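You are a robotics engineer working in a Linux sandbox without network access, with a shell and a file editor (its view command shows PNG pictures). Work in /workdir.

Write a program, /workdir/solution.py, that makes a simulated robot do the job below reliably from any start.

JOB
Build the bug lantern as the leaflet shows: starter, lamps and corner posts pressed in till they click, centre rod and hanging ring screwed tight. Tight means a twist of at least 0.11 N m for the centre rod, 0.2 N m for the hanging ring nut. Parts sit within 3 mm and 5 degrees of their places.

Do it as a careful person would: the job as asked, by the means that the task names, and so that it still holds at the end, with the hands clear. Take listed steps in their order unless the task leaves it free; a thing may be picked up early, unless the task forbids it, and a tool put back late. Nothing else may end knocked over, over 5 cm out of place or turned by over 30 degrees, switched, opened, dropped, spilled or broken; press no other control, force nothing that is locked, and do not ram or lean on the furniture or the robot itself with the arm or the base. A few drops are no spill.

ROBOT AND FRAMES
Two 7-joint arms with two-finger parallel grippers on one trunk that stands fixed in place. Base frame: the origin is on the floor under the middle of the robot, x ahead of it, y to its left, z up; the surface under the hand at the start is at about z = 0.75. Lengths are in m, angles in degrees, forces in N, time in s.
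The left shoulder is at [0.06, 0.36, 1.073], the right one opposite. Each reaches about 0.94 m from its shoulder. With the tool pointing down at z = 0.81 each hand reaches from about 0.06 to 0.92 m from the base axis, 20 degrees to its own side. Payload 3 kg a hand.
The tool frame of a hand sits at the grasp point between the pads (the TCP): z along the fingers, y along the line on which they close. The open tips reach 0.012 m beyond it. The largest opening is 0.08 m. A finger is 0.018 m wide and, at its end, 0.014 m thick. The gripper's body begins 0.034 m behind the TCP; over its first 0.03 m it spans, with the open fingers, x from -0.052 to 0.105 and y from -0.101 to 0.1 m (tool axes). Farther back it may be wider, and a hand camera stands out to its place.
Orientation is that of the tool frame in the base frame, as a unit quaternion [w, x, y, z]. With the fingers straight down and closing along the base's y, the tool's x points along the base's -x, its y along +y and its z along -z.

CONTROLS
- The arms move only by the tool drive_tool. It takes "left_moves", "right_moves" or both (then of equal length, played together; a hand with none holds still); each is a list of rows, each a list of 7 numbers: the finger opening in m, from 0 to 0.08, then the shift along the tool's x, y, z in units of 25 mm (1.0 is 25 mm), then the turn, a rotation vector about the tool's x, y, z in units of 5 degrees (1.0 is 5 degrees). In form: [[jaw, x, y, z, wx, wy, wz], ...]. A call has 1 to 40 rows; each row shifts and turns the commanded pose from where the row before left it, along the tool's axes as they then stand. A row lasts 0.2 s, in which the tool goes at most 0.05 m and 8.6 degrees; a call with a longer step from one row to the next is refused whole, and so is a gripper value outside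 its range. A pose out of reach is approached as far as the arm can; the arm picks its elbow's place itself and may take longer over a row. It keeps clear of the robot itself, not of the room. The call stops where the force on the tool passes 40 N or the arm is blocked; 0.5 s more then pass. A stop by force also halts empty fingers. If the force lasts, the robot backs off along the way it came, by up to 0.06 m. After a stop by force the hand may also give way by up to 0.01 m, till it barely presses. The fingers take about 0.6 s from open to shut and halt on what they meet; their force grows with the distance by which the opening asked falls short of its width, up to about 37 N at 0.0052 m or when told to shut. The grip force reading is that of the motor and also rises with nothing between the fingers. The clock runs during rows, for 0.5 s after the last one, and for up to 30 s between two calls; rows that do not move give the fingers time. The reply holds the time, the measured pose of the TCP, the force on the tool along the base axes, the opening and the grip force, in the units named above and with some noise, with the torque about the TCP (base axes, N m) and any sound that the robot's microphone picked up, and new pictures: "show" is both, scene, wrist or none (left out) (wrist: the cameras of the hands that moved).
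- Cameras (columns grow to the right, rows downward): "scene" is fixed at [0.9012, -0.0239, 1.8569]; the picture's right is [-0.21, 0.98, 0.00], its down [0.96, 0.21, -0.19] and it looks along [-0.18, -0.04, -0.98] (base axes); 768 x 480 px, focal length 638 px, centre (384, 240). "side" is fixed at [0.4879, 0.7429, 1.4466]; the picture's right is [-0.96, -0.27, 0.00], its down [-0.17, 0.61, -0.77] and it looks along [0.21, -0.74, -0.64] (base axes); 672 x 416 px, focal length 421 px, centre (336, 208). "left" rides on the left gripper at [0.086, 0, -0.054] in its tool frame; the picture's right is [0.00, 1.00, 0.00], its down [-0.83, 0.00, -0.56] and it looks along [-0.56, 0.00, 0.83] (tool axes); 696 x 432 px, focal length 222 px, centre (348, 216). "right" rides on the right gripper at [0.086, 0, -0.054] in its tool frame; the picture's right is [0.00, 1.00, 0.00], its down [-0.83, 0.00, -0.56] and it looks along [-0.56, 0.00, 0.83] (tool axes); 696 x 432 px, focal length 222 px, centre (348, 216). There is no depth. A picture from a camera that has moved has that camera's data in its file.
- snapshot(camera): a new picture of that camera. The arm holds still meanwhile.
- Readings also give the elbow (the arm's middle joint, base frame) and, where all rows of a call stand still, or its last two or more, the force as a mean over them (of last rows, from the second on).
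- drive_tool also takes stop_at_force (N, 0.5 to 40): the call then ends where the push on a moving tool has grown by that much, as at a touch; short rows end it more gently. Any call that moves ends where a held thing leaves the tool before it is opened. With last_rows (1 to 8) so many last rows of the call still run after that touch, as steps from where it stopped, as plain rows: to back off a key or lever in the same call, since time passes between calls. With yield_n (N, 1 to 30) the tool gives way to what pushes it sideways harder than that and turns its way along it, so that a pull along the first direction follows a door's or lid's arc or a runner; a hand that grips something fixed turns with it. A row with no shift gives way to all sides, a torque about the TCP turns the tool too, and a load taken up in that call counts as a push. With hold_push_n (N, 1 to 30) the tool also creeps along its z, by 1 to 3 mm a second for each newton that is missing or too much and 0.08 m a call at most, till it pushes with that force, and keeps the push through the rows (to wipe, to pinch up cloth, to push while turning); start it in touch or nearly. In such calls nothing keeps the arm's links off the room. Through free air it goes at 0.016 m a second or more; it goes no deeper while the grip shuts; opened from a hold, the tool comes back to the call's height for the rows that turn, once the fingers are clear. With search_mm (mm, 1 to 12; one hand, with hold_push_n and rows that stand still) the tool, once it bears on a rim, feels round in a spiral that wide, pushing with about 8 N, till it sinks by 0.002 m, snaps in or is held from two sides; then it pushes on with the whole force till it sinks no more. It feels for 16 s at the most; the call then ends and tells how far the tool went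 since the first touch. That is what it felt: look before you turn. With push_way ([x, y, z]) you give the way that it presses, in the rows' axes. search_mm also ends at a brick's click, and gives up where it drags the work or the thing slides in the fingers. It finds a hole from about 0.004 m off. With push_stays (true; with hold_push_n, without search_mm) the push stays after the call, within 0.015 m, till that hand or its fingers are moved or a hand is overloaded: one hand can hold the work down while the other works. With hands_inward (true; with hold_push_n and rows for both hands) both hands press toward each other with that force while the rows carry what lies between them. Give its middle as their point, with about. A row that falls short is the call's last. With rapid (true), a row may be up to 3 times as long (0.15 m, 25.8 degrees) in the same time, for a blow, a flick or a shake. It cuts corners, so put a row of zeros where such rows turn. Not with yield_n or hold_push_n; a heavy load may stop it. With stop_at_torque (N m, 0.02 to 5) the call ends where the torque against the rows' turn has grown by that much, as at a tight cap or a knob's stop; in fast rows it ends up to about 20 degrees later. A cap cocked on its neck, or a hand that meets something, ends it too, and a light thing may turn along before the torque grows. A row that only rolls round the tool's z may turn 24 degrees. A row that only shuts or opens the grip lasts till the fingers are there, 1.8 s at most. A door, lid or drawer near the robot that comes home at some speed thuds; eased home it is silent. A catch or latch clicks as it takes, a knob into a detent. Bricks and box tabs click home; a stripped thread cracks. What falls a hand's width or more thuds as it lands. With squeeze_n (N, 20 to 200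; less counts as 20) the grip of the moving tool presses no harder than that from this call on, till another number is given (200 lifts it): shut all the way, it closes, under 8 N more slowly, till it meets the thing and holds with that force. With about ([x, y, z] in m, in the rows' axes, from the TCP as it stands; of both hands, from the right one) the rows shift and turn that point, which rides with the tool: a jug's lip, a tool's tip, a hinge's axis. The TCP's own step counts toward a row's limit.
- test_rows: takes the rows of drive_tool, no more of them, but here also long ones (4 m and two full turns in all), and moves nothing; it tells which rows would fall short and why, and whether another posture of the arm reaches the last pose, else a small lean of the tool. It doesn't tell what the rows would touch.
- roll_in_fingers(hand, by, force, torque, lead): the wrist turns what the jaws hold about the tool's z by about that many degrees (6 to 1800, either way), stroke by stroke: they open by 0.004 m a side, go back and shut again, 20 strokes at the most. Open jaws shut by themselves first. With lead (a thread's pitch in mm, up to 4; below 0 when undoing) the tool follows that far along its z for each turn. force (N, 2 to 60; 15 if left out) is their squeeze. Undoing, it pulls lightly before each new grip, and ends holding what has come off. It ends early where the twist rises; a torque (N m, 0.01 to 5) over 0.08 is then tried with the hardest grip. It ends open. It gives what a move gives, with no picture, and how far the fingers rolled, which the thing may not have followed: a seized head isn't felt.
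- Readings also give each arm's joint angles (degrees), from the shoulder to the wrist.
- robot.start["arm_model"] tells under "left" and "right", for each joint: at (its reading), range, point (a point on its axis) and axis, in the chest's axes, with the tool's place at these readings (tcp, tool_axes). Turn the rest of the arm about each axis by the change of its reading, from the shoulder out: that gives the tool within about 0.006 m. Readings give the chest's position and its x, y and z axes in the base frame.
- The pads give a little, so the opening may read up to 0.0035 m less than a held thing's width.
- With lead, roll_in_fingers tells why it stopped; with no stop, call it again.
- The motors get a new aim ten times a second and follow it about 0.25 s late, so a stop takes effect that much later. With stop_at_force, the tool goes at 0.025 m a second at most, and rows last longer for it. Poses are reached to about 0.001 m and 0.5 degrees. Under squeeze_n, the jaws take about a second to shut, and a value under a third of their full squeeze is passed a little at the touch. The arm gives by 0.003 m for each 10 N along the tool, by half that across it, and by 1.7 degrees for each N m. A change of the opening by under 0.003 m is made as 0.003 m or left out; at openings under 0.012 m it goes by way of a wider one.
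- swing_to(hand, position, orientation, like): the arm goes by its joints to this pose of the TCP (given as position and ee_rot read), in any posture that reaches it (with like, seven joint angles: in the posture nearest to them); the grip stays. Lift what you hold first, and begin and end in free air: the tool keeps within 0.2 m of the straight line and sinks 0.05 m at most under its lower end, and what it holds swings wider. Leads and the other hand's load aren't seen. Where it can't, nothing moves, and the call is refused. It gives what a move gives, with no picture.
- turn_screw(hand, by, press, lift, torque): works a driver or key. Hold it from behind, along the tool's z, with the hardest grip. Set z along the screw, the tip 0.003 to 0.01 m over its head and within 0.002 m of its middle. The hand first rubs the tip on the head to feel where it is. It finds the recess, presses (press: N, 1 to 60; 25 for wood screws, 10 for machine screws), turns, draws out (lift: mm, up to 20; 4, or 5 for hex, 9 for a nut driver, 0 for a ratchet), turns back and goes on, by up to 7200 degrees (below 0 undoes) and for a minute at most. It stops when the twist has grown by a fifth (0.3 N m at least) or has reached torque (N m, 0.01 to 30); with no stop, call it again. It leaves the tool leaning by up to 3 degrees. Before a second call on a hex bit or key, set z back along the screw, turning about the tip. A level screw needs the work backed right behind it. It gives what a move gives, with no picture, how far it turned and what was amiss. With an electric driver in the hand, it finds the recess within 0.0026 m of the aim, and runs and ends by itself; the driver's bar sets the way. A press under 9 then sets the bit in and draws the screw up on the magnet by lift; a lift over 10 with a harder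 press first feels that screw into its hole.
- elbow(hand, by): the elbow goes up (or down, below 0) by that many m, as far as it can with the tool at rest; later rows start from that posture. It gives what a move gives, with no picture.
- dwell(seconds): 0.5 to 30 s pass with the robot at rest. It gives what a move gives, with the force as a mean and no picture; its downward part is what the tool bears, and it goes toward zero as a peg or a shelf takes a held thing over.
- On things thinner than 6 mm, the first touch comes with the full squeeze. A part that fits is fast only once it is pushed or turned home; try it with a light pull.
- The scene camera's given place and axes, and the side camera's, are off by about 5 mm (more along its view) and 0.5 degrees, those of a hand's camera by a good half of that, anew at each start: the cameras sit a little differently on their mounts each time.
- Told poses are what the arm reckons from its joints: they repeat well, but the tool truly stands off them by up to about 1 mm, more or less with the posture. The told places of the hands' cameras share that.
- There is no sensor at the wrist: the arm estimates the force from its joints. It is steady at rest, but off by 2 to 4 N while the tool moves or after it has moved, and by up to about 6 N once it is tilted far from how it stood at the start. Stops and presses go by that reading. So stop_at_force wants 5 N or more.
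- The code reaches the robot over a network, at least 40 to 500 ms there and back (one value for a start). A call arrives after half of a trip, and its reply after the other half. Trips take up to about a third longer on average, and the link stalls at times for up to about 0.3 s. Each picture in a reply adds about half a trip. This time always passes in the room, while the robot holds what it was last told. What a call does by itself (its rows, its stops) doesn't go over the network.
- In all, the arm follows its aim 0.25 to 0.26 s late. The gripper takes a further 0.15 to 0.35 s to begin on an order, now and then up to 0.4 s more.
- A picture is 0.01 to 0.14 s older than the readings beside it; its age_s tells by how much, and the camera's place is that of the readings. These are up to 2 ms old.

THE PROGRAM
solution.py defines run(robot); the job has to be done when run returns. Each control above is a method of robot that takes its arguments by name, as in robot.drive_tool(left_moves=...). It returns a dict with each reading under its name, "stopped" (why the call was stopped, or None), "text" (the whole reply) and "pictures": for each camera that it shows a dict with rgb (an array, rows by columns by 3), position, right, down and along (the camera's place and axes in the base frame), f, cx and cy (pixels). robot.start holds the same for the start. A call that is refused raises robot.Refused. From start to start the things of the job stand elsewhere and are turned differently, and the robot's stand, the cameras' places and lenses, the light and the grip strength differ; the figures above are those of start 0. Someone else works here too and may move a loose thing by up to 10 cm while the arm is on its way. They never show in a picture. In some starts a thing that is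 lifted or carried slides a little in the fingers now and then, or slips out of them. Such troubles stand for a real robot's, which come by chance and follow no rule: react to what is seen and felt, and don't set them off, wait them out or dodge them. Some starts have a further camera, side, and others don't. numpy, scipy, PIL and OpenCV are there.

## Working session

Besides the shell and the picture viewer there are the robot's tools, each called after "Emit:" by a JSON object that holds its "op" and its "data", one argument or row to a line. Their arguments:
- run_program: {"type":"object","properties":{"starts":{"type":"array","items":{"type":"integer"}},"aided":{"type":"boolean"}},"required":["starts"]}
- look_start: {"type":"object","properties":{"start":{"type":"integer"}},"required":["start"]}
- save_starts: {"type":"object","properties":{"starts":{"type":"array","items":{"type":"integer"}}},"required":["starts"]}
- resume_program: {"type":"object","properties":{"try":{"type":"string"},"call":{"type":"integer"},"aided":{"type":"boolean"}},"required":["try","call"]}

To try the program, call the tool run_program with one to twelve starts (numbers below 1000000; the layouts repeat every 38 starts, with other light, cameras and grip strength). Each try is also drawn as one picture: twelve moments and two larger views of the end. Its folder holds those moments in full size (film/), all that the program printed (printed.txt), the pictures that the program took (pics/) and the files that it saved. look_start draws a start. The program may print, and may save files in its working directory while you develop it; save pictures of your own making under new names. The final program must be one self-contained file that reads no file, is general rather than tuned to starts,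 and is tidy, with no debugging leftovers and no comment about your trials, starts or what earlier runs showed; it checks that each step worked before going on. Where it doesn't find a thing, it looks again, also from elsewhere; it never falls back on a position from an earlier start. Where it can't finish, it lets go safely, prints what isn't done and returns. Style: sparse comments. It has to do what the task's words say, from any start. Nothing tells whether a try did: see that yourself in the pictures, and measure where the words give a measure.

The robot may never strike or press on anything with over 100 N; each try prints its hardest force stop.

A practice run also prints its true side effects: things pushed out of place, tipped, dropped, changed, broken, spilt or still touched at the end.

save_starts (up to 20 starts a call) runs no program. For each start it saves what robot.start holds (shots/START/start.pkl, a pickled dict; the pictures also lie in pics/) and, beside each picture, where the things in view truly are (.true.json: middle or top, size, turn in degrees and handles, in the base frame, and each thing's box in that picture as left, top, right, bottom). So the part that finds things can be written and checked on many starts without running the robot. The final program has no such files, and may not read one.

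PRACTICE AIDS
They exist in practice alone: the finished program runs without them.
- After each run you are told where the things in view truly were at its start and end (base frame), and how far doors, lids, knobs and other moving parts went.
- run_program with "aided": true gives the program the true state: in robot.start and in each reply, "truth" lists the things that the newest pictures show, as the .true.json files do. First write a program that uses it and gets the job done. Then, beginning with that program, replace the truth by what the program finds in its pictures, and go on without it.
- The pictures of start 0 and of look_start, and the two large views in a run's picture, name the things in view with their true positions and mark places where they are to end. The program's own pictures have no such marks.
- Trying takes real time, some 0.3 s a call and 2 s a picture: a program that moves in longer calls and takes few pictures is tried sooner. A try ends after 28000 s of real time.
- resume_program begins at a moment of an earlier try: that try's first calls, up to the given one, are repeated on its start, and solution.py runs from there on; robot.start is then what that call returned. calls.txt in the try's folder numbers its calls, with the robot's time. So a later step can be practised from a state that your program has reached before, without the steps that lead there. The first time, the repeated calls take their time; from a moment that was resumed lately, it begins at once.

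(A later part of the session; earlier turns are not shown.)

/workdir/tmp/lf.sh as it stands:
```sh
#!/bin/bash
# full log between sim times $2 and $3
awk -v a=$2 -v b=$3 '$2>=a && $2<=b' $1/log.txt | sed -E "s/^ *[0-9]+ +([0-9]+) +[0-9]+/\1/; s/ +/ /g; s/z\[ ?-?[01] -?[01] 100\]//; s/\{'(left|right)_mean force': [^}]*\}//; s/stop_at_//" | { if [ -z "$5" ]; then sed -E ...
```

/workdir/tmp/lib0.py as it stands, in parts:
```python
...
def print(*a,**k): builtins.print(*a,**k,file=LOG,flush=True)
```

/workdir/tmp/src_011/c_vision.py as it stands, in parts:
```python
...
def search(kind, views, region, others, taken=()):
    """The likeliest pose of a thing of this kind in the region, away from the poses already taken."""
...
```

```bash
cd /workdir; tmp/lf.sh runs/011_start40 490 575 230 q| cut -c1-235; echo; tmp/lf.sh runs/011_start53 460 508 230 q | cut -c1-235
```

```text
498 #226 r drive 27 [ 681.4 -325.8 871.9] q [ -23 29 21 118 77 38 -133] F [2.2, -0.2, -0.4] T [0.11, 0.26, 0.09] gap 24.6/49 
498 view 46 right
498 sight0 0.51 [-0.3 0.1 3.5 -0.3 -0.5 0.9] ERR [ 3.1 2.7 -0.8] tilt 0.7/1 yaw 59.6/-120.0
498 sight1 0.56 [-2.8 -0. 8. -0.4 4. 0.9] ERR [ 4.2 4.5 -2.2] tilt 5.2/1 yaw 59.6/-120.0
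499 #228 r drive 1 [ 680. -328.2 858.3] q [ -24 31 21 118 78 38 -136] F [0.4, -0.7, -0.9] T [0.19, 0.19, 0.02] gap 24.6/49 {'stops so far': '1, the hardest at 40 N'}
500 #229 r drive 1 {'force': 6} [ 682. -328. 845.7] q [ -24 33 21 117 79 37 -137] F [1.0, 0.7, 1.3] T [-0.06, 0.08, -0.03] gap 24.6/50 {'stops so far': '1, the hardest at 40 N'}
501 #230 r drive 1 [ 682. -328. 845.7] q [ -24 33 21 117 79 37 -137] F [1.2, 0.7, 1.0] T [-0.06, 0.07, -0.02] gap 32.4/0 
502 #231 r drive 1 [ 682. -328. 845.7] q [ -24 33 21 117 79 37 -137] F [1.2, 0.7, 1.0] T [-0.08, 0.08, -0.01] gap 38.6/0 
504 #232 r drive 4 [ 682.1 -327.2 906.5] q [ -24 25 20 119 75 40 -130] F [0.8, 0.7, -0.4] T [0.06, 0.04, 0.06] gap 38.6/0 
504 PICK lamp right spot(0,91,w27) at [ 0. 0. 91.] along [ 0. 0. -100.] x [-100. 0. 0.] skew 0 drag None cost 4.4 lean 0 [ 4. 32. 0. 109. 0. 39. -56.]
509 #233 r drive 13 [ 688.7 -317.1 899.3] q [ 5 26 -1 109 1 45 -56] F [-0.9, -1.7, 0.5] T [0.2, -0.11, 0.02] gap 79.9/0 
509 view 47 right
509 refit lamp 0.93 [ 689.6 -317.9 753.9]  yaw 60.5 ERR [3.6 3.1 0.4] tilt 0.0/0 yaw 60.5/-120.0
509 #235 test every row is in reach
511 #236 r drive 1 [ 688.7 -317.1 899.6] q [ 5 26 -1 109 1 45 -56] F [-0.9, -1.7, 0.5] T [0.21, -0.11, 0.01] gap 38.6/0 
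512 #237 r drive 1 [ 689.7 -318.4 889.9] q [ 5 27 -1 109 1 44 -57] F [-0.5, 0.4, -0.2] T [-0.18, -0.11, 0.13] gap 38.6/0 {'stops so far': '1, the hardest at 40 N'}
514 #238 r drive 1 {'force': 8} [ 689.4 -317.7 844.9] q [ 4 32 -1 109 0 39 -57] F [-1.3, -1.6, 0.8] T [0.28, -0.14, 0.08] gap 38.6/0 {'stops so far': '1, the hardest at 40 N'}
516 #239 r drive 1 [ 689.4 -317.7 844.9] q [ 4 32 -1 109 0 39 -57] F [-1.3, -1.6, 0.7] T [0.27, -0.12, 0.09] gap 25.9/49 
516 PLACE lamp right [-34. 0. 30.] early 0 cost 3.1 lean 0 room 3.8 [ 37. 48. -0. 77. -0. 56. -47.]
517 #240 r drive 23 [ 689.6 -317.7 971.9] q [ 4 20 0 107 0 53 -57] F [1.0, 0.7, -2.3] T [0.02, 0.0, 0.07] gap 0.0/33 stopped in row 4 (right hand): the held thing left the tool; the commanded pose is now the measured one {'stops s
517 SETBACK: the right hand stopped in row 4 (right hand): the held thing left the tool; the commanded pose is now the measured one
518 #241 l drive 2 [735.7 261.2 946.2] q [ 6 37 -7 84 34 74 -123] F [-2.6, -0.5, 0.6] T [-0.08, -0.38, 0.11] gap 79.9/0 
519 #242 r drive 2 [ 689.7 -317.6 971.9] q [ 4 20 0 107 0 53 -57] F [1.2, 1.9, -0.8] T [-0.15, 0.0, 0.01] gap 0.0/33 
521 #243 r drive 1 [ 689.7 -317.6 971.9] q [ 4 20 0 107 0 53 -57] F [1.2, 2.0, -0.8] T [-0.14, 0.0, 0.01] gap 30.0/0 
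525 #244 r drive 16 [ 649.8 -387.1 990. ] q [ 4 12 -7 115 2 53 -4] F [-0.1, -0.6, 0.1] T [-0.09, 0.03, -0.08] gap 79.7/0 
525 view 48 right
528 #246 r drive 11 [ 718.4 -247. 991.4] q [12 25 -2 96 1 60 9] F [-0.2, 0.7, 0.6] T [-0.16, -0.2, 0.19] gap 79.7/0 
528 view 49 right
528 seek lamp 1.16 [ 689.2 -321.6 754. ]  yaw -121.8 ERR [ 2.1 -1.5 0.5] tilt 0.2/0 yaw -121.8/-121.0
528 refit lamp 1.16 [ 689. -321.5 754. ]  yaw -122.0 ERR [ 2. -1.5 0.5] tilt 0.0/0 yaw -122.0/-121.0
528 PICK lamp right spot(0,91,w27) at [ 0. 0. 91.] along [ 0. -0. -100.] x [100. 0. -0.] skew 0 drag None cost 4.3 lean 0 [ 4. 32. 0. 109. 0. 39. -55.]
536 #248 r drive 15 [ 687. -320.5 901.2] q [ 0 26 4 110 -2 45 -53] F [1.8, -1.0, 0.0] T [-0.02, 0.03, 0.08] gap 79.7/0 
536 view 50 right
536 refit lamp 1.00 [ 688.7 -321.4 753.8]  yaw -121.3 ERR [ 1.8 -1.4 0.3] tilt 0.0/0 yaw -121.3/-121.0
536 #250 test every row is in reach
538 #251 r drive 1 [ 687. -320.5 901.2] q [ 0 26 4 110 -2 45 -53] F [1.6, -0.9, 0.0] T [-0.02, 0.01, 0.08] gap 39.7/0 
539 #252 r drive 1 [ 688.4 -321.6 890.3] q [ 0 27 4 109 -2 44 -54] F [0.4, -0.6, 0.7] T [0.2, 0.01, 0.07] gap 39.7/0 {'stops so far': '1, the hardest at 40 N'}
541 #253 r drive 2 {'force': 8} [ 688.9 -320.9 844.5] q [ 0 32 4 109 -3 39 -53] F [0.1, -1.6, -1.3] T [0.15, -0.05, 0.13] gap 39.7/0 {'stops so far': '1, the hardest at 40 N'}
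542 #254 r drive 1 [ 689. -320.9 844.4] q [ 0 32 4 109 -3 39 -53] F [0.0, -1.5, -1.4] T [0.15, -0.05, 0.13] gap 25.9/49 
542 PLACE lamp right [-34. 0. 30.] early 0 cost 3.0 lean 0 room 4.1 [ 37. 48. -0. 77. -0. 56. -47.]
548 #255 r drive 23 [653.2 81.5 900.4] q [ 27 46 13 77 -11 59 -42] F [0.5, -1.7, 0.1] T [0.27, 0.01, 0.07] gap 25.9/49 
548 view 51 right
548 view 52 left
548 refit base 1.02 [651. 46.8 747.5]  yaw -95.8 ERR [ 1. -1.2 -3.5] tilt 0.2/0 yaw -95.8/-96.0
548 watcher [ 1.3 -2.9 0.9 0. 0. -0.4] 1.06
548 sight0 0.57 [ 0.1 -0.4 -1. -0.6 0.5 0.4] ERR [ 1.5 -0.5 -1.3] tilt 0.7/0 yaw -96.4/-96.0
548 sight1 0.59 [ 0.7 -0.5 -1.3 -0.7 0.3 0.9] ERR [ 1.5 -0.9 -1. ] tilt 0.5/0 yaw -96.8/-96.0
548 line up [ -0.3 0. -31.8] 0.9
550 #258 r drive 3 [653.3 81.5 889.5] q [ 27 46 13 78 -11 57 -43] F [-0.2, 0.2, 0.0] T [0.03, 0.11, -0.05] gap 25.9/49 
552 #259 r drive 1 {'force': 6} [653.6 81.7 871.6] q [ 27 48 13 78 -11 55 -42] F [0.0, 0.0, 1.9] T [-0.16, 0.07, 0.08] gap 25.9/49 stopped in row 1 (right hand): the force on the tool changed by as much as was asked; the commanded
552 lowered 4.6
553 #260 r drive 1 {'force': 40} [653.6 81.9 871.5] q [ 27 48 13 77 -11 55 -42] F [-1.0, -1.1, 7.1] T [-0.24, 0.17, 0.08] gap 25.9/49 {'stops so far': '1, the hardest at 40 N'}
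554 #261 r drive 1 {'force': 40} [653.8 82.1 871.4] q [ 27 48 13 77 -11 56 -42] F [-2.3, -2.1, 12.4] T [-0.31, 0.25, 0.03] gap 25.9/49 {'stops so far': '1, the hardest at 40 N'}
554 #262 r drive 1 {'force': 40} [653.8 82. 871.3] q [ 27 48 13 77 -11 56 -42] F [-3.1, -1.7, 17.0] T [-0.34, 0.34, 0.03] gap 25.9/50 {'stops so far': '1, the hardest at 40 N'}
555 #263 r drive 1 {'force': 40} [653.3 82.2 870.5] q [ 27 48 13 77 -11 55 -42] F [-3.6, -2.9, 20.5] T [-0.18, 0.32, 0.17] gap 25.9/49 {'heard': 'snap', 'stops so far': '1, the hardest at 40 N'}
556 #264 r drive 1 [653.3 82.2 870.5] q [ 27 48 13 78 -12 55 -42] F [0.7, -0.4, 2.5] T [0.0, 0.06, 0.2] gap 25.9/49 {'stops so far': '1, the hardest at 40 N'}
556 pressed 1
557 #265 r drive 1 [653.3 82.2 870.5] q [ 27 48 13 78 -12 55 -42] F [1.1, -0.2, 2.2] T [-0.01, 0.05, 0.23] gap 32.9/0 
558 #266 r drive 3 [653.7 82.1 915.3] q [ 27 44 14 77 -11 59 -42] F [-0.9, 0.0, 0.0] T [-0.24, -0.15, -0.02] gap 32.9/0 
558 view 53 right
558 view 54 left
558 showing lamp 1.25 ERR [ 1.4 -1.2 -3.1] tilt 0.2/0 yaw -95.8/-95.0
558 DONE lamp
558 SETBACK: there is no way to take the lamp
561 #269 l drive 2 [735.6 261.2 946.4] q [ 6 37 -7 84 34 73 -123] F [-1.9, -2.9, 1.7] T [0.34, -0.33, -0.04] gap 79.9/0 
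562 #270 r drive 2 [653.7 82.2 915. ] q [ 27 44 14 77 -11 59 -42] F [-0.8, -0.1, 0.0] T [-0.24, -0.15, -0.01] gap 32.9/0 
562 SETBACK: there is no way to take the lamp
564 #271 l drive 2 [735.6 261.2 946.4] q [ 6 37 -7 84 34 73 -123] F [-1.9, -3.0, 1.8] T [0.34, -0.33, -0.04] gap 79.9/0 
565 #272 r drive 2 [653.7 82.2 915. ] q [ 27 44 14 77 -11 59 -42] F [-0.8, 0.0, 0.0] T [-0.24, -0.14, -0.01] gap 32.9/0 
565 SETBACK: there is no way to take the lamp
568 #273 l drive 2 [735.6 261.2 946.4] q [ 6 37 -7 84 34 73 -123] F [-1.9, -3.0, 1.7] T [0.35, -0.34, -0.04] gap 79.9/0 
569 #274 r drive 2 [653.7 82.2 915. ] q [ 27 44 14 77 -11 59 -42] F [-0.8, 0.0, 0.0] T [-0.25, -0.14, 0.0] gap 32.9/0 
569 SETBACK: there is no way to take the lamp
571 #275 l drive 2 [735.6 261.2 946.4] q [ 6 37 -7 84 34 73 -123] F [-2.0, -3.0, 1.7] T [0.34, -0.34, -0.04] gap 79.9/0 
572 #276 r drive 2 [653.7 82.2 915. ] q [ 27 44 14 77 -11 59 -42] F [-0.8, 0.1, 0.0] T [-0.25, -0.15, -0.02] gap 32.9/0 
572 SETBACK: there is no way to take the lamp
572 GAVE UP there is no way to take the lamp

485 #222 r drive 39 [ 617.4 -231.6 870.6] q [ -5 30 5 114 57 66 -138] F [0.6, -0.4, -1.6] T [0.2, 0.1, 0.11] gap 24.4/46 
485 view 46 right
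485 sight0 0.45 [-1. -0.3 0.3 0.3 -0.4 -0.3] ERR [0.9 0.5 0.6] tilt 1.0/0 yaw 99.6/-80.0
485 sight1 0.46 [-1.1 0.4 0.4 0.7 -0.3 -0.7] ERR [0.6 0.6 0.6] tilt 0.8/0 yaw 99.6/-80.0
485 sight2 0.52 [-5.7 1. 7.6 2.9 6.7 0.5] ERR [-0. 4.4 -0.9] tilt 6.3/0 yaw 97.1/-80.0
486 #224 r drive 1 [ 616.3 -229.6 855.9] q [ -5 31 5 114 57 64 -140] F [-1.0, -0.6, -1.1] T [0.15, -0.13, 0.01] gap 24.4/46 
488 #225 r drive 1 {'force': 6} [ 618.3 -229.2 844.6] q [ -5 33 5 113 57 63 -140] F [-0.6, 1.7, 0.2] T [-0.07, 0.0, 0.03] gap 24.4/46 stopped in row 1 (right hand): the force on the tool changed by as much as was asked; the comman
489 #226 r drive 1 [ 618.2 -229.2 844.6] q [ -5 33 5 113 57 63 -140] F [-0.6, 1.5, 0.0] T [-0.07, 0.0, 0.03] gap 33.4/0 
490 #227 r drive 1 [ 618.2 -229.2 844.6] q [ -5 33 5 113 57 63 -140] F [-0.6, 1.6, 0.0] T [-0.09, 0.0, 0.05] gap 39.4/0 
492 #228 r drive 4 [ 617.9 -229.5 904.9] q [ -5 26 5 114 55 67 -136] F [-1.7, 1.1, -0.3] T [0.06, -0.1, 0.04] gap 39.4/0 
492 PICK lamp right spot(0,91,w27) at [ 0. 0. 91.] along [ 0. 0. -100.] x [-100. 0. 0.] skew 0 drag None cost 5.4 lean 0 [ 14. 24. -0. 122. -0. 34. -86.]
497 #229 r drive 13 [ 615.9 -218.5 899.7] q [ 18 18 -3 122 2 40 -87] F [-0.6, 0.7, -0.8] T [-0.14, -0.18, 0.01] gap 79.3/0 
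497 view 47 right
497 refit lamp 0.94 [ 618.5 -218.9 754. ]  yaw 99.5 ERR [1.4 1.1 0.5] tilt 0.1/0 yaw 99.5/-80.0
497 #231 test every row is in reach
499 #232 r drive 1 [ 615.9 -218.5 899.8] q [ 18 18 -3 122 2 40 -87] F [-0.7, 0.7, -0.9] T [-0.16, -0.17, -0.01] gap 39.4/0 
500 #233 r drive 1 [ 618.4 -219.5 889.8] q [ 18 19 -3 122 2 39 -87] F [1.2, 0.4, 1.4] T [-0.02, 0.01, 0.0] gap 39.4/0 
503 #234 r drive 1 {'force': 8} [ 618.5 -218.9 844.7] q [ 17 25 -3 122 2 33 -87] F [0.7, 0.6, -0.5] T [-0.15, -0.02, -0.04] gap 39.4/0 
504 #235 r drive 1 [ 618.4 -218.9 844.7] q [ 17 25 -3 122 2 33 -87] F [0.7, 0.5, -0.3] T [-0.11, -0.01, -0.02] gap 26.0/46 
504 PLACE lamp right [-34. 0. 30.] early 0 cost 4.3 lean 0 room 3.4 [ 40. 58. 0. 59. 0. 63. -43.]
506 JUMP violet lamp [ 503. -255. 736.] -2.0 130 nearest before [ 617. -220. 807.]
506 #236 r drive 22 [ 619.2 -218.3 973.8] q [ 16 11 -2 119 1 49 -86] F [0.2, -1.1, -0.2] T [0.15, -0.05, 0.02] gap 0.0/32 stopped in row 4 (right hand): the held thing left the tool; the commanded pose is now the measured one 
506 SETBACK: the right hand stopped in row 4 (right hand): the held thing left the tool; the commanded pose is now the measured one
507 JUMP violet lamp [ -8604. -9877. -59991.] -53.0 80 nearest before [ 503. -255. 736.]
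507 #237 l drive 2 [463.7 235.9 948.8] q [ 54 -18 -38 167 14 -2 -35] F [-1.8, -1.2, 0.1] T [0.27, -0.2, 0.14] gap 79.6/0 
508 #238 r drive 2 [ 619.2 -218.3 973.8] q [ 16 11 -2 119 1 49 -86] F [0.3, -1.2, -0.6] T [0.03, -0.01, 0.07] gap 0.0/32 
```

```bash
cd /workdir; for d in runs/009* runs/010* runs/011*; do [ -f $d/log.txt ] && grep -H -B0 'SETBACK.*left the tool' $d/log.txt | awk '{print $1,$3}' | while read a t; do f=${a%%:*}; echo "$f t=$t $(awk -v t=$t '$2<=t && /PICK/' $f | tail -1 | cut -c18-130)"; done; done; echo; tmp/lf.sh runs/011_start53 640 800 200 | grep -v 'view\|test' | cut -c1-200
```

```text
runs/010_start332/log.txt t=596 PICK lamp right spot(0,92,w12.5) at [ 0.  0. 92.] along [  0.  87. -50.] x [ 0. 50. 87.] skew 0 cost 70.3 lean 60
runs/011_start40/log.txt t=517 PICK lamp right spot(0,91,w27) at [ 0.  0. 91.] along [   0.    0. -100.] x [-100.    0.    0.] skew 0 drag None 
runs/011_start53/log.txt t=506 PICK lamp right spot(0,91,w27) at [ 0.  0. 91.] along [   0.    0. -100.] x [-100.    0.    0.] skew 0 drag None 
-- t= 
runs/011_start53/log.txt t=795 PICK lamp right spot(0,76,w27) at [-9.2 -0.  75.7] along [ 80.   0. -60.] x [-60.   0. -80.] skew 0 drag None cos
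runs/011_start67/log.txt t=378 PICK centre rod left spot(0,134,w5) at [  0.   0. 134.] along [   0.    0. -100.] x [-87.  50.   0.] skew 0 drag 
-- t= 
runs/011_start67/log.txt t=698 PICK centre rod left spot(0,134,w5) at [  0.   0. 134.] along [   0.    0. -100.] x [-100.    0.    0.] skew 0 dr
runs/011_start76/log.txt t=314 PICK centre rod right spot(0,134,w5) at [  0.   0. 134.] along [  -0.   -0. -100.] x [ 50. -87.   0.] skew 0 drag

655 #272 r drive 24 [ 729.3 -365.4 835.7] F [1.8, 1.2, -1.0] T [-0.36, 0.27, 0.09] gap 80.0/0 
655 refit lamp 0.61 [ 672.4 -367.2 759.5] z[100 3 -3] yaw -178.0 ERR [-22.2 -0.6 -0.3] tilt 92.0/92 yaw -178.0/-179.0
655 seek lamp 0.30 [ 672. -366.8 757.2] z[100 2 -2] yaw -145.5 ERR [-22.5 -0.9 -1.9] tilt 91.2/92 yaw -145.5/-179.0
661 #274 r drive 1 [ 729.1 -365.6 835.7] F [2.0, 1.0, -0.8] T [-0.28, 0.28, 0.08] gap 20.3/0 
662 #275 r drive 1 [ 733.7 -364.3 801.3] F [1.9, 1.2, -0.3] T [-0.32, 0.09, -0.11] gap 20.3/0 
664 #276 r drive 1 {'force': 6} [ 732.6 -363.9 775.3] F [1.7, 1.3, -3.0] T [-0.63, 0.17, -0.04] gap 20.3/0 stopped in row 1 (right hand): the force on the tool changed by as much as was asked; the com
666 #277 r drive 8 {'hold_push_n': 8, 'push_way': [-0.7022724321516685, -0.0010388261264769882, 0.7119075444747436]} [ 720. -391.9 774.1] F [2.5, 3.4, 5.9] T [-0.61, 0.03, -0.08] gap 20.4/1 
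668 #278 r drive 2 [ 724.2 -365. 839.7] F [2.5, 0.7, -2.1] T [-0.37, 0.25, -0.01] gap 20.3/0 
668 DRAGGED (-15, -30, -14) ERR [-24.2 3.5 -0.3] tilt 92.0/92 yaw 168.0/167.0
672 #279 r drive 21 [ 618.9 -453.1 990.1] F [-0.2, 0.0, -1.4] T [-0.11, -0.06, -0.07] gap 80.0/0 
675 #281 r drive 9 [ 687.1 -311.5 990.1] F [-0.1, -0.7, -1.3] T [-0.06, -0.1, -0.06] gap 80.0/0 
675 seek lamp 1.18 [ 785.8 -410.3 758.7] z[-97 22 -4] yaw -20.4 ERR [ 0.6 -1.5 -1.6] tilt 92.5/92 yaw -20.4/167.0
675 refit lamp 1.13 [ 785.2 -410.2 759.4] z[-97 22 -3] yaw -12.9 ERR [ 0.1 -1.4 -0.4] tilt 92.0/92 yaw -12.9/167.0
675 PICK lamp right spot(0,61,w8) at [-23.4 0.9 60.2] along [ 71. -71. 2.] x [-71. -71. -2.] skew 0 drag (-30, 0, 14) cost 60.9 lean 45 [-30. 51. 22. 95. 41. 46. 56.]
711 #283 r drive 25 [ 725.3 -397.6 836.7] F [-1.4, 0.4, 0.2] T [-0.08, -0.14, -0.04] gap 80.0/0 
711 refit lamp 1.18 [ 785.4 -409.2 759.4] z[-97 22 -4] yaw -12.6 ERR [ 0.2 -0.6 -0.4] tilt 92.0/92 yaw -12.6/167.0
713 #285 r drive 1 [ 725.3 -397.5 836.9] F [-1.5, 0.4, 0.2] T [-0.09, -0.13, -0.05] gap 20.3/0 
714 #286 r drive 1 [ 725.4 -396.1 800.2] F [-1.5, -0.3, -0.9] T [0.1, -0.16, -0.09] gap 20.3/0 
716 #287 r drive 1 {'force': 6} [ 725.9 -396.6 776. ] F [-0.2, 0.3, 0.9] T [-0.03, 0.01, 0.06] gap 20.3/0 stopped in row 1 (right hand): the force on the tool changed by as much as was asked; the comm
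718 #288 r drive 8 {'hold_push_n': 8, 'push_way': [-0.7039618001041341, -0.001189249583512797, 0.7102368405536105]} [ 697.3 -397.5 774.4] F [2.5, -0.3, 7.4] T [0.16, -0.24, 0.13] gap 20.6/1 
719 #289 r drive 2 [ 696.1 -426.6 839.7] F [-0.4, -0.3, 0.0] T [0.24, -0.02, 0.11] gap 20.3/0 
719 DRAGGED (-30, 0, 14) ERR [-5.8 -0.5 -0.4] tilt 92.0/92 yaw 1.4/180.0
724 #290 r drive 23 [ 717.6 -464.2 990.2] F [0.2, 0.2, -0.7] T [-0.11, -0.02, 0.0] gap 79.3/0 
727 #292 r drive 9 [ 782.6 -324.2 990.5] F [0.2, 0.4, -1.5] T [0.06, -0.15, 0.02] gap 79.3/0 
727 seek lamp 1.06 [ 762.3 -395.8 759.7] z[-100 1 -4] yaw 2.0 ERR [-0.1 -0.4 -0.5] tilt 92.4/92 yaw 2.0/180.0
727 refit lamp 1.06 [ 762.3 -395.7 759.6] z[-100 1 -4] yaw -0.4 ERR [-0.2 -0.4 -0.2] tilt 92.0/92 yaw -0.4/180.0
727 PICK lamp right spot(0,76,w27) at [-9.2 -0. 75.7] along [ 80. 0. -60.] x [-60. 0. -80.] skew 18 drag None cost 36.5 lean 39 [ -31. 49. 22. 124. -18. -23. -200.]
741 #294 r drive 39 [ 685.2 -394.2 821. ] F [-0.8, -1.5, -0.6] T [0.11, -0.06, 0.01] gap 79.3/0 
741 refit lamp 1.16 [ 762.6 -395.3 759.6] z[-100 1 -3] yaw -0.3 ERR [ 0.1 0.1 -0.2] tilt 92.0/92 yaw -0.3/180.0
743 #297 r drive 1 [ 685.1 -394.4 821.1] F [-0.6, -1.4, -0.3] T [0.11, -0.03, -0.02] gap 46.4/0 
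744 #298 r drive 1 [ 686.8 -394.4 811.1] F [-0.5, 0.1, -0.1] T [-0.13, -0.12, 0.07] gap 46.4/0 
746 #299 r drive 1 {'force': 8} [ 686.6 -395.2 766.6] F [-0.2, -0.9, 1.3] T [-0.05, -0.07, 0.08] gap 46.4/0 
747 #300 r drive 1 [ 686.7 -395.1 766.7] F [0.7, -0.3, 1.6] T [-0.15, -0.06, 0.06] gap 24.4/46 
749 #301 r drive 3 [ 686.5 -395.2 796.6] F [0.1, 0.0, 0.6] T [-0.07, 0.12, 0.0] gap 24.4/46 
749 sight0 0.57 [-1.5 0. 0.2 0.9 0.2 -1. ] ERR [-0.8 -1.2 -1.9] tilt 92.2/92 yaw 19.5/-130.0
749 sight1 0.57 [ 1. 0. -0.1 1. -1.2 -1. ] ERR [ 0.6 -0.7 -0.7] tilt 90.8/92 yaw 28.4/-130.0
749 LAY lamp [ 944.7 -279.3 759.8] z[-100 1 -3] yaw -0.5
764 #303 r drive 13 [ 868.6 -278.5 792.6] F [1.2, -0.6, 0.1] T [-0.14, 0.17, 0.09] gap 24.4/46 
764 sight0 0.63 [-0.6 0. 2.5 0.8 0.8 -0.9] ERR [ 1.5 -0.2 -2.9] tilt 92.5/92 yaw -1.3/-147.0
764 sight1 0.58 [ 1.1 0.1 0.1 1. -1.2 -0.7] ERR [ 0.9 -0.1 -0.8] tilt 90.6/92 yaw 22.5/-147.0
766 #305 r drive 1 [ 866.2 -278.3 782.1] F [0.6, -0.3, -0.4] T [0.0, -0.01, 0.05] gap 24.4/46 
767 #306 r drive 1 {'force': 6} [ 867.8 -278.2 768.9] F [-0.1, 0.1, -1.6] T [-0.08, -0.15, -0.09] gap 24.4/46 
768 #307 r drive 1 [ 867.8 -278.3 769. ] F [0.0, 0.1, -1.1] T [-0.08, -0.15, -0.08] gap 32.5/0 
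769 #308 r drive 1 [ 867.8 -278.3 769. ] F [0.0, 0.2, -1.1] T [-0.09, -0.14, -0.09] gap 38.5/0 
770 #309 r drive 4 [ 867.5 -278.6 828.9] F [0.4, -1.0, -0.6] T [0.06, -0.15, 0.05] gap 38.5/0 
770 PICK lamp right spot(0,76,w27) at [-9.2 -0. 75.7] along [ 80. 0. -60.] x [-60. 0. -80.] skew 0 drag None cost 28.4 lean 39 [ 11. 65. -8. 79. -4. -2. -165.]
774 #310 r drive 5 [ 868.8 -278.3 821.4] F [0.2, 1.0, -1.1] T [-0.12, -0.08, 0.0] gap 80.0/0 
774 refit lamp 1.10 [ 945.3 -280.6 760. ] z[-100 2 -3] yaw -1.2 ERR [ 0.8 -0.4 0.2] tilt 92.0/92 yaw -1.2/179.0
777 #313 r drive 1 [ 868.9 -278.3 821.7] F [0.3, 1.1, -1.0] T [-0.11, -0.06, -0.01] gap 38.5/0 
778 #314 r drive 1 [ 869.1 -278.8 812.9] F [0.3, 0.3, 1.5] T [-0.17, -0.03, -0.06] gap 38.5/0 
780 #315 r drive 2 {'force': 8} [ 869.2 -279.1 765.3] F [0.6, 0.1, -0.6] T [0.02, 0.07, 0.03] gap 38.5/0 
781 #316 r drive 1 [ 869.2 -279.2 765.4] F [0.7, -0.1, -0.9] T [0.02, 0.04, 0.02] gap 24.4/46 
782 #317 r drive 3 [ 869.8 -279. 795.5] F [1.6, -0.5, 0.5] T [-0.1, 0.16, 0.0] gap 24.4/46 
782 sight0 0.65 [-2.3 0.1 2.2 0.3 1.1 -0.4] ERR [ 1.5 -0.6 -3. ] tilt 93.0/92 yaw -5.4/176.0
782 sight1 0.60 [-0.2 0. -0.5 0.3 -1.7 -0.4] ERR [ 1.1 -0.5 -0.8] tilt 90.2/92 yaw -42.9/176.0
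782 LAY lamp [ 919.5 -270. 759.8] z[-52 -85 -3] yaw 58.8
795 JUMP violet lamp [ 855. -237. 764.] -178.0 84 nearest before [ 892. -278. 760.]
795 #319 r drive 40 [ 869.2 -280.1 894.3] F [-0.6, -0.2, -0.2] T [-0.03, -0.01, -0.04] gap 0.0/31 stopped in row 4 (right hand): the held thing left the tool; the commanded pose is now the measured on
795 SETBACK: the right hand stopped in row 4 (right hand): the held thing left the tool; the commanded pose is now the measured one
796 #320 l drive 2 [ 499.3 552.4 1039.9] F [-1.4, -1.4, 0.3] T [0.21, -0.18, -0.13] gap 79.6/0 
797 #321 r drive 2 [ 869.4 -280.2 894.1] F [-0.4, 0.0, -0.3] T [-0.05, -0.01, -0.02] gap 0.0/32 
798 #322 r drive 1 [ 869.4 -280.2 894.1] F [-0.4, 0.0, -0.2] T [-0.03, -0.01, -0.02] gap 30.0/0 awk: fatal: cannot open file `--' for reading: No such file or directory
awk: fatal: cannot open file `--' for reading: No such file or directory
```

```bash
cd /workdir; grep -h 'PICK lamp' runs/011*/log.txt | sed -E 's/.*PICK lamp (left|right) //; s/ at .*skew/ skew/; s/drag \([^)]*\)/DRAG/; s/drag None//; s/cost [0-9.]+//; s/\[.*//' | sort | uniq -c | sort -rn; for d in runs/011*; do echo "$d $(grep 'sight1' $d/log.txt | python3 -c "
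import sys,re
out=[]
for l in sys.stdin:
    v=[float(x) for x in re.search(r'\[([^]]*)\]',l).group(1).split()]
    if max(abs(v[0]),abs(v[2]))>4.5: out.append('%s:(%.0f,%.0f,r%.0f)'%(l.split()[1],v[0],v[2],v[4]))
print(*out[:10])")"; done
```

```text
     15 spot(0,91,w27) skew 0   lean 0 
     11 spot(0,61,w8) skew 0 DRAG  lean 45 
      9 spot(0,76,w27) skew 0   lean 39 
      5 spot(0,91,w27) skew 0   lean 39 
      5 spot(0,91,w27) skew 0   lean 30 
      3 spot(0,12,w32) skew 0   lean 13 
      2 spot(0,76,w27) skew 18   lean 39 
      2 spot(0,76,w27) skew 0   lean 30 
      2 spot(0,76,w27) skew -30   lean 39 
      2 spot(0,76,w27) skew -18   lean 47 
      2 spot(0,12,w32) skew 0   lean 35 
      2 spot(0,12,w32) skew 0   lean 2 
      1 spot(0,91,w27) skew 0   lean 47 
      1 spot(0,91,w27) skew 0   lean 15 
      1 spot(0,88,w12.5) skew 0   lean 53 
      1 spot(0,42,w27) skew 0   lean 28 
      1 spot(0,42,w27) skew 0   lean 2 
      1 spot(0,42,w27) skew 0   lean 13 
      1 spot(0,12,w32) skew 0   lean 17 
runs/011_start40 498:(-3,8,r4)
runs/011_start42 486:(-5,7,r7) 635:(-4,8,r6) 757:(3,5,r1)
runs/011_start45 643:(-0,5,r0) 1156:(-5,2,r-5)
runs/011_start51 582:(-2,5,r1)
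runs/011_start53 2032:(-1,5,r6)
runs/011_start59 794:(5,-2,r-0) 918:(-4,7,r0)
runs/011_start66 
runs/011_start67 1810:(6,-0,r0)
runs/011_start68 688:(-6,5,r6)
runs/011_start71 
runs/011_start76 1146:(-6,-0,r13)
runs/011_start77 
```

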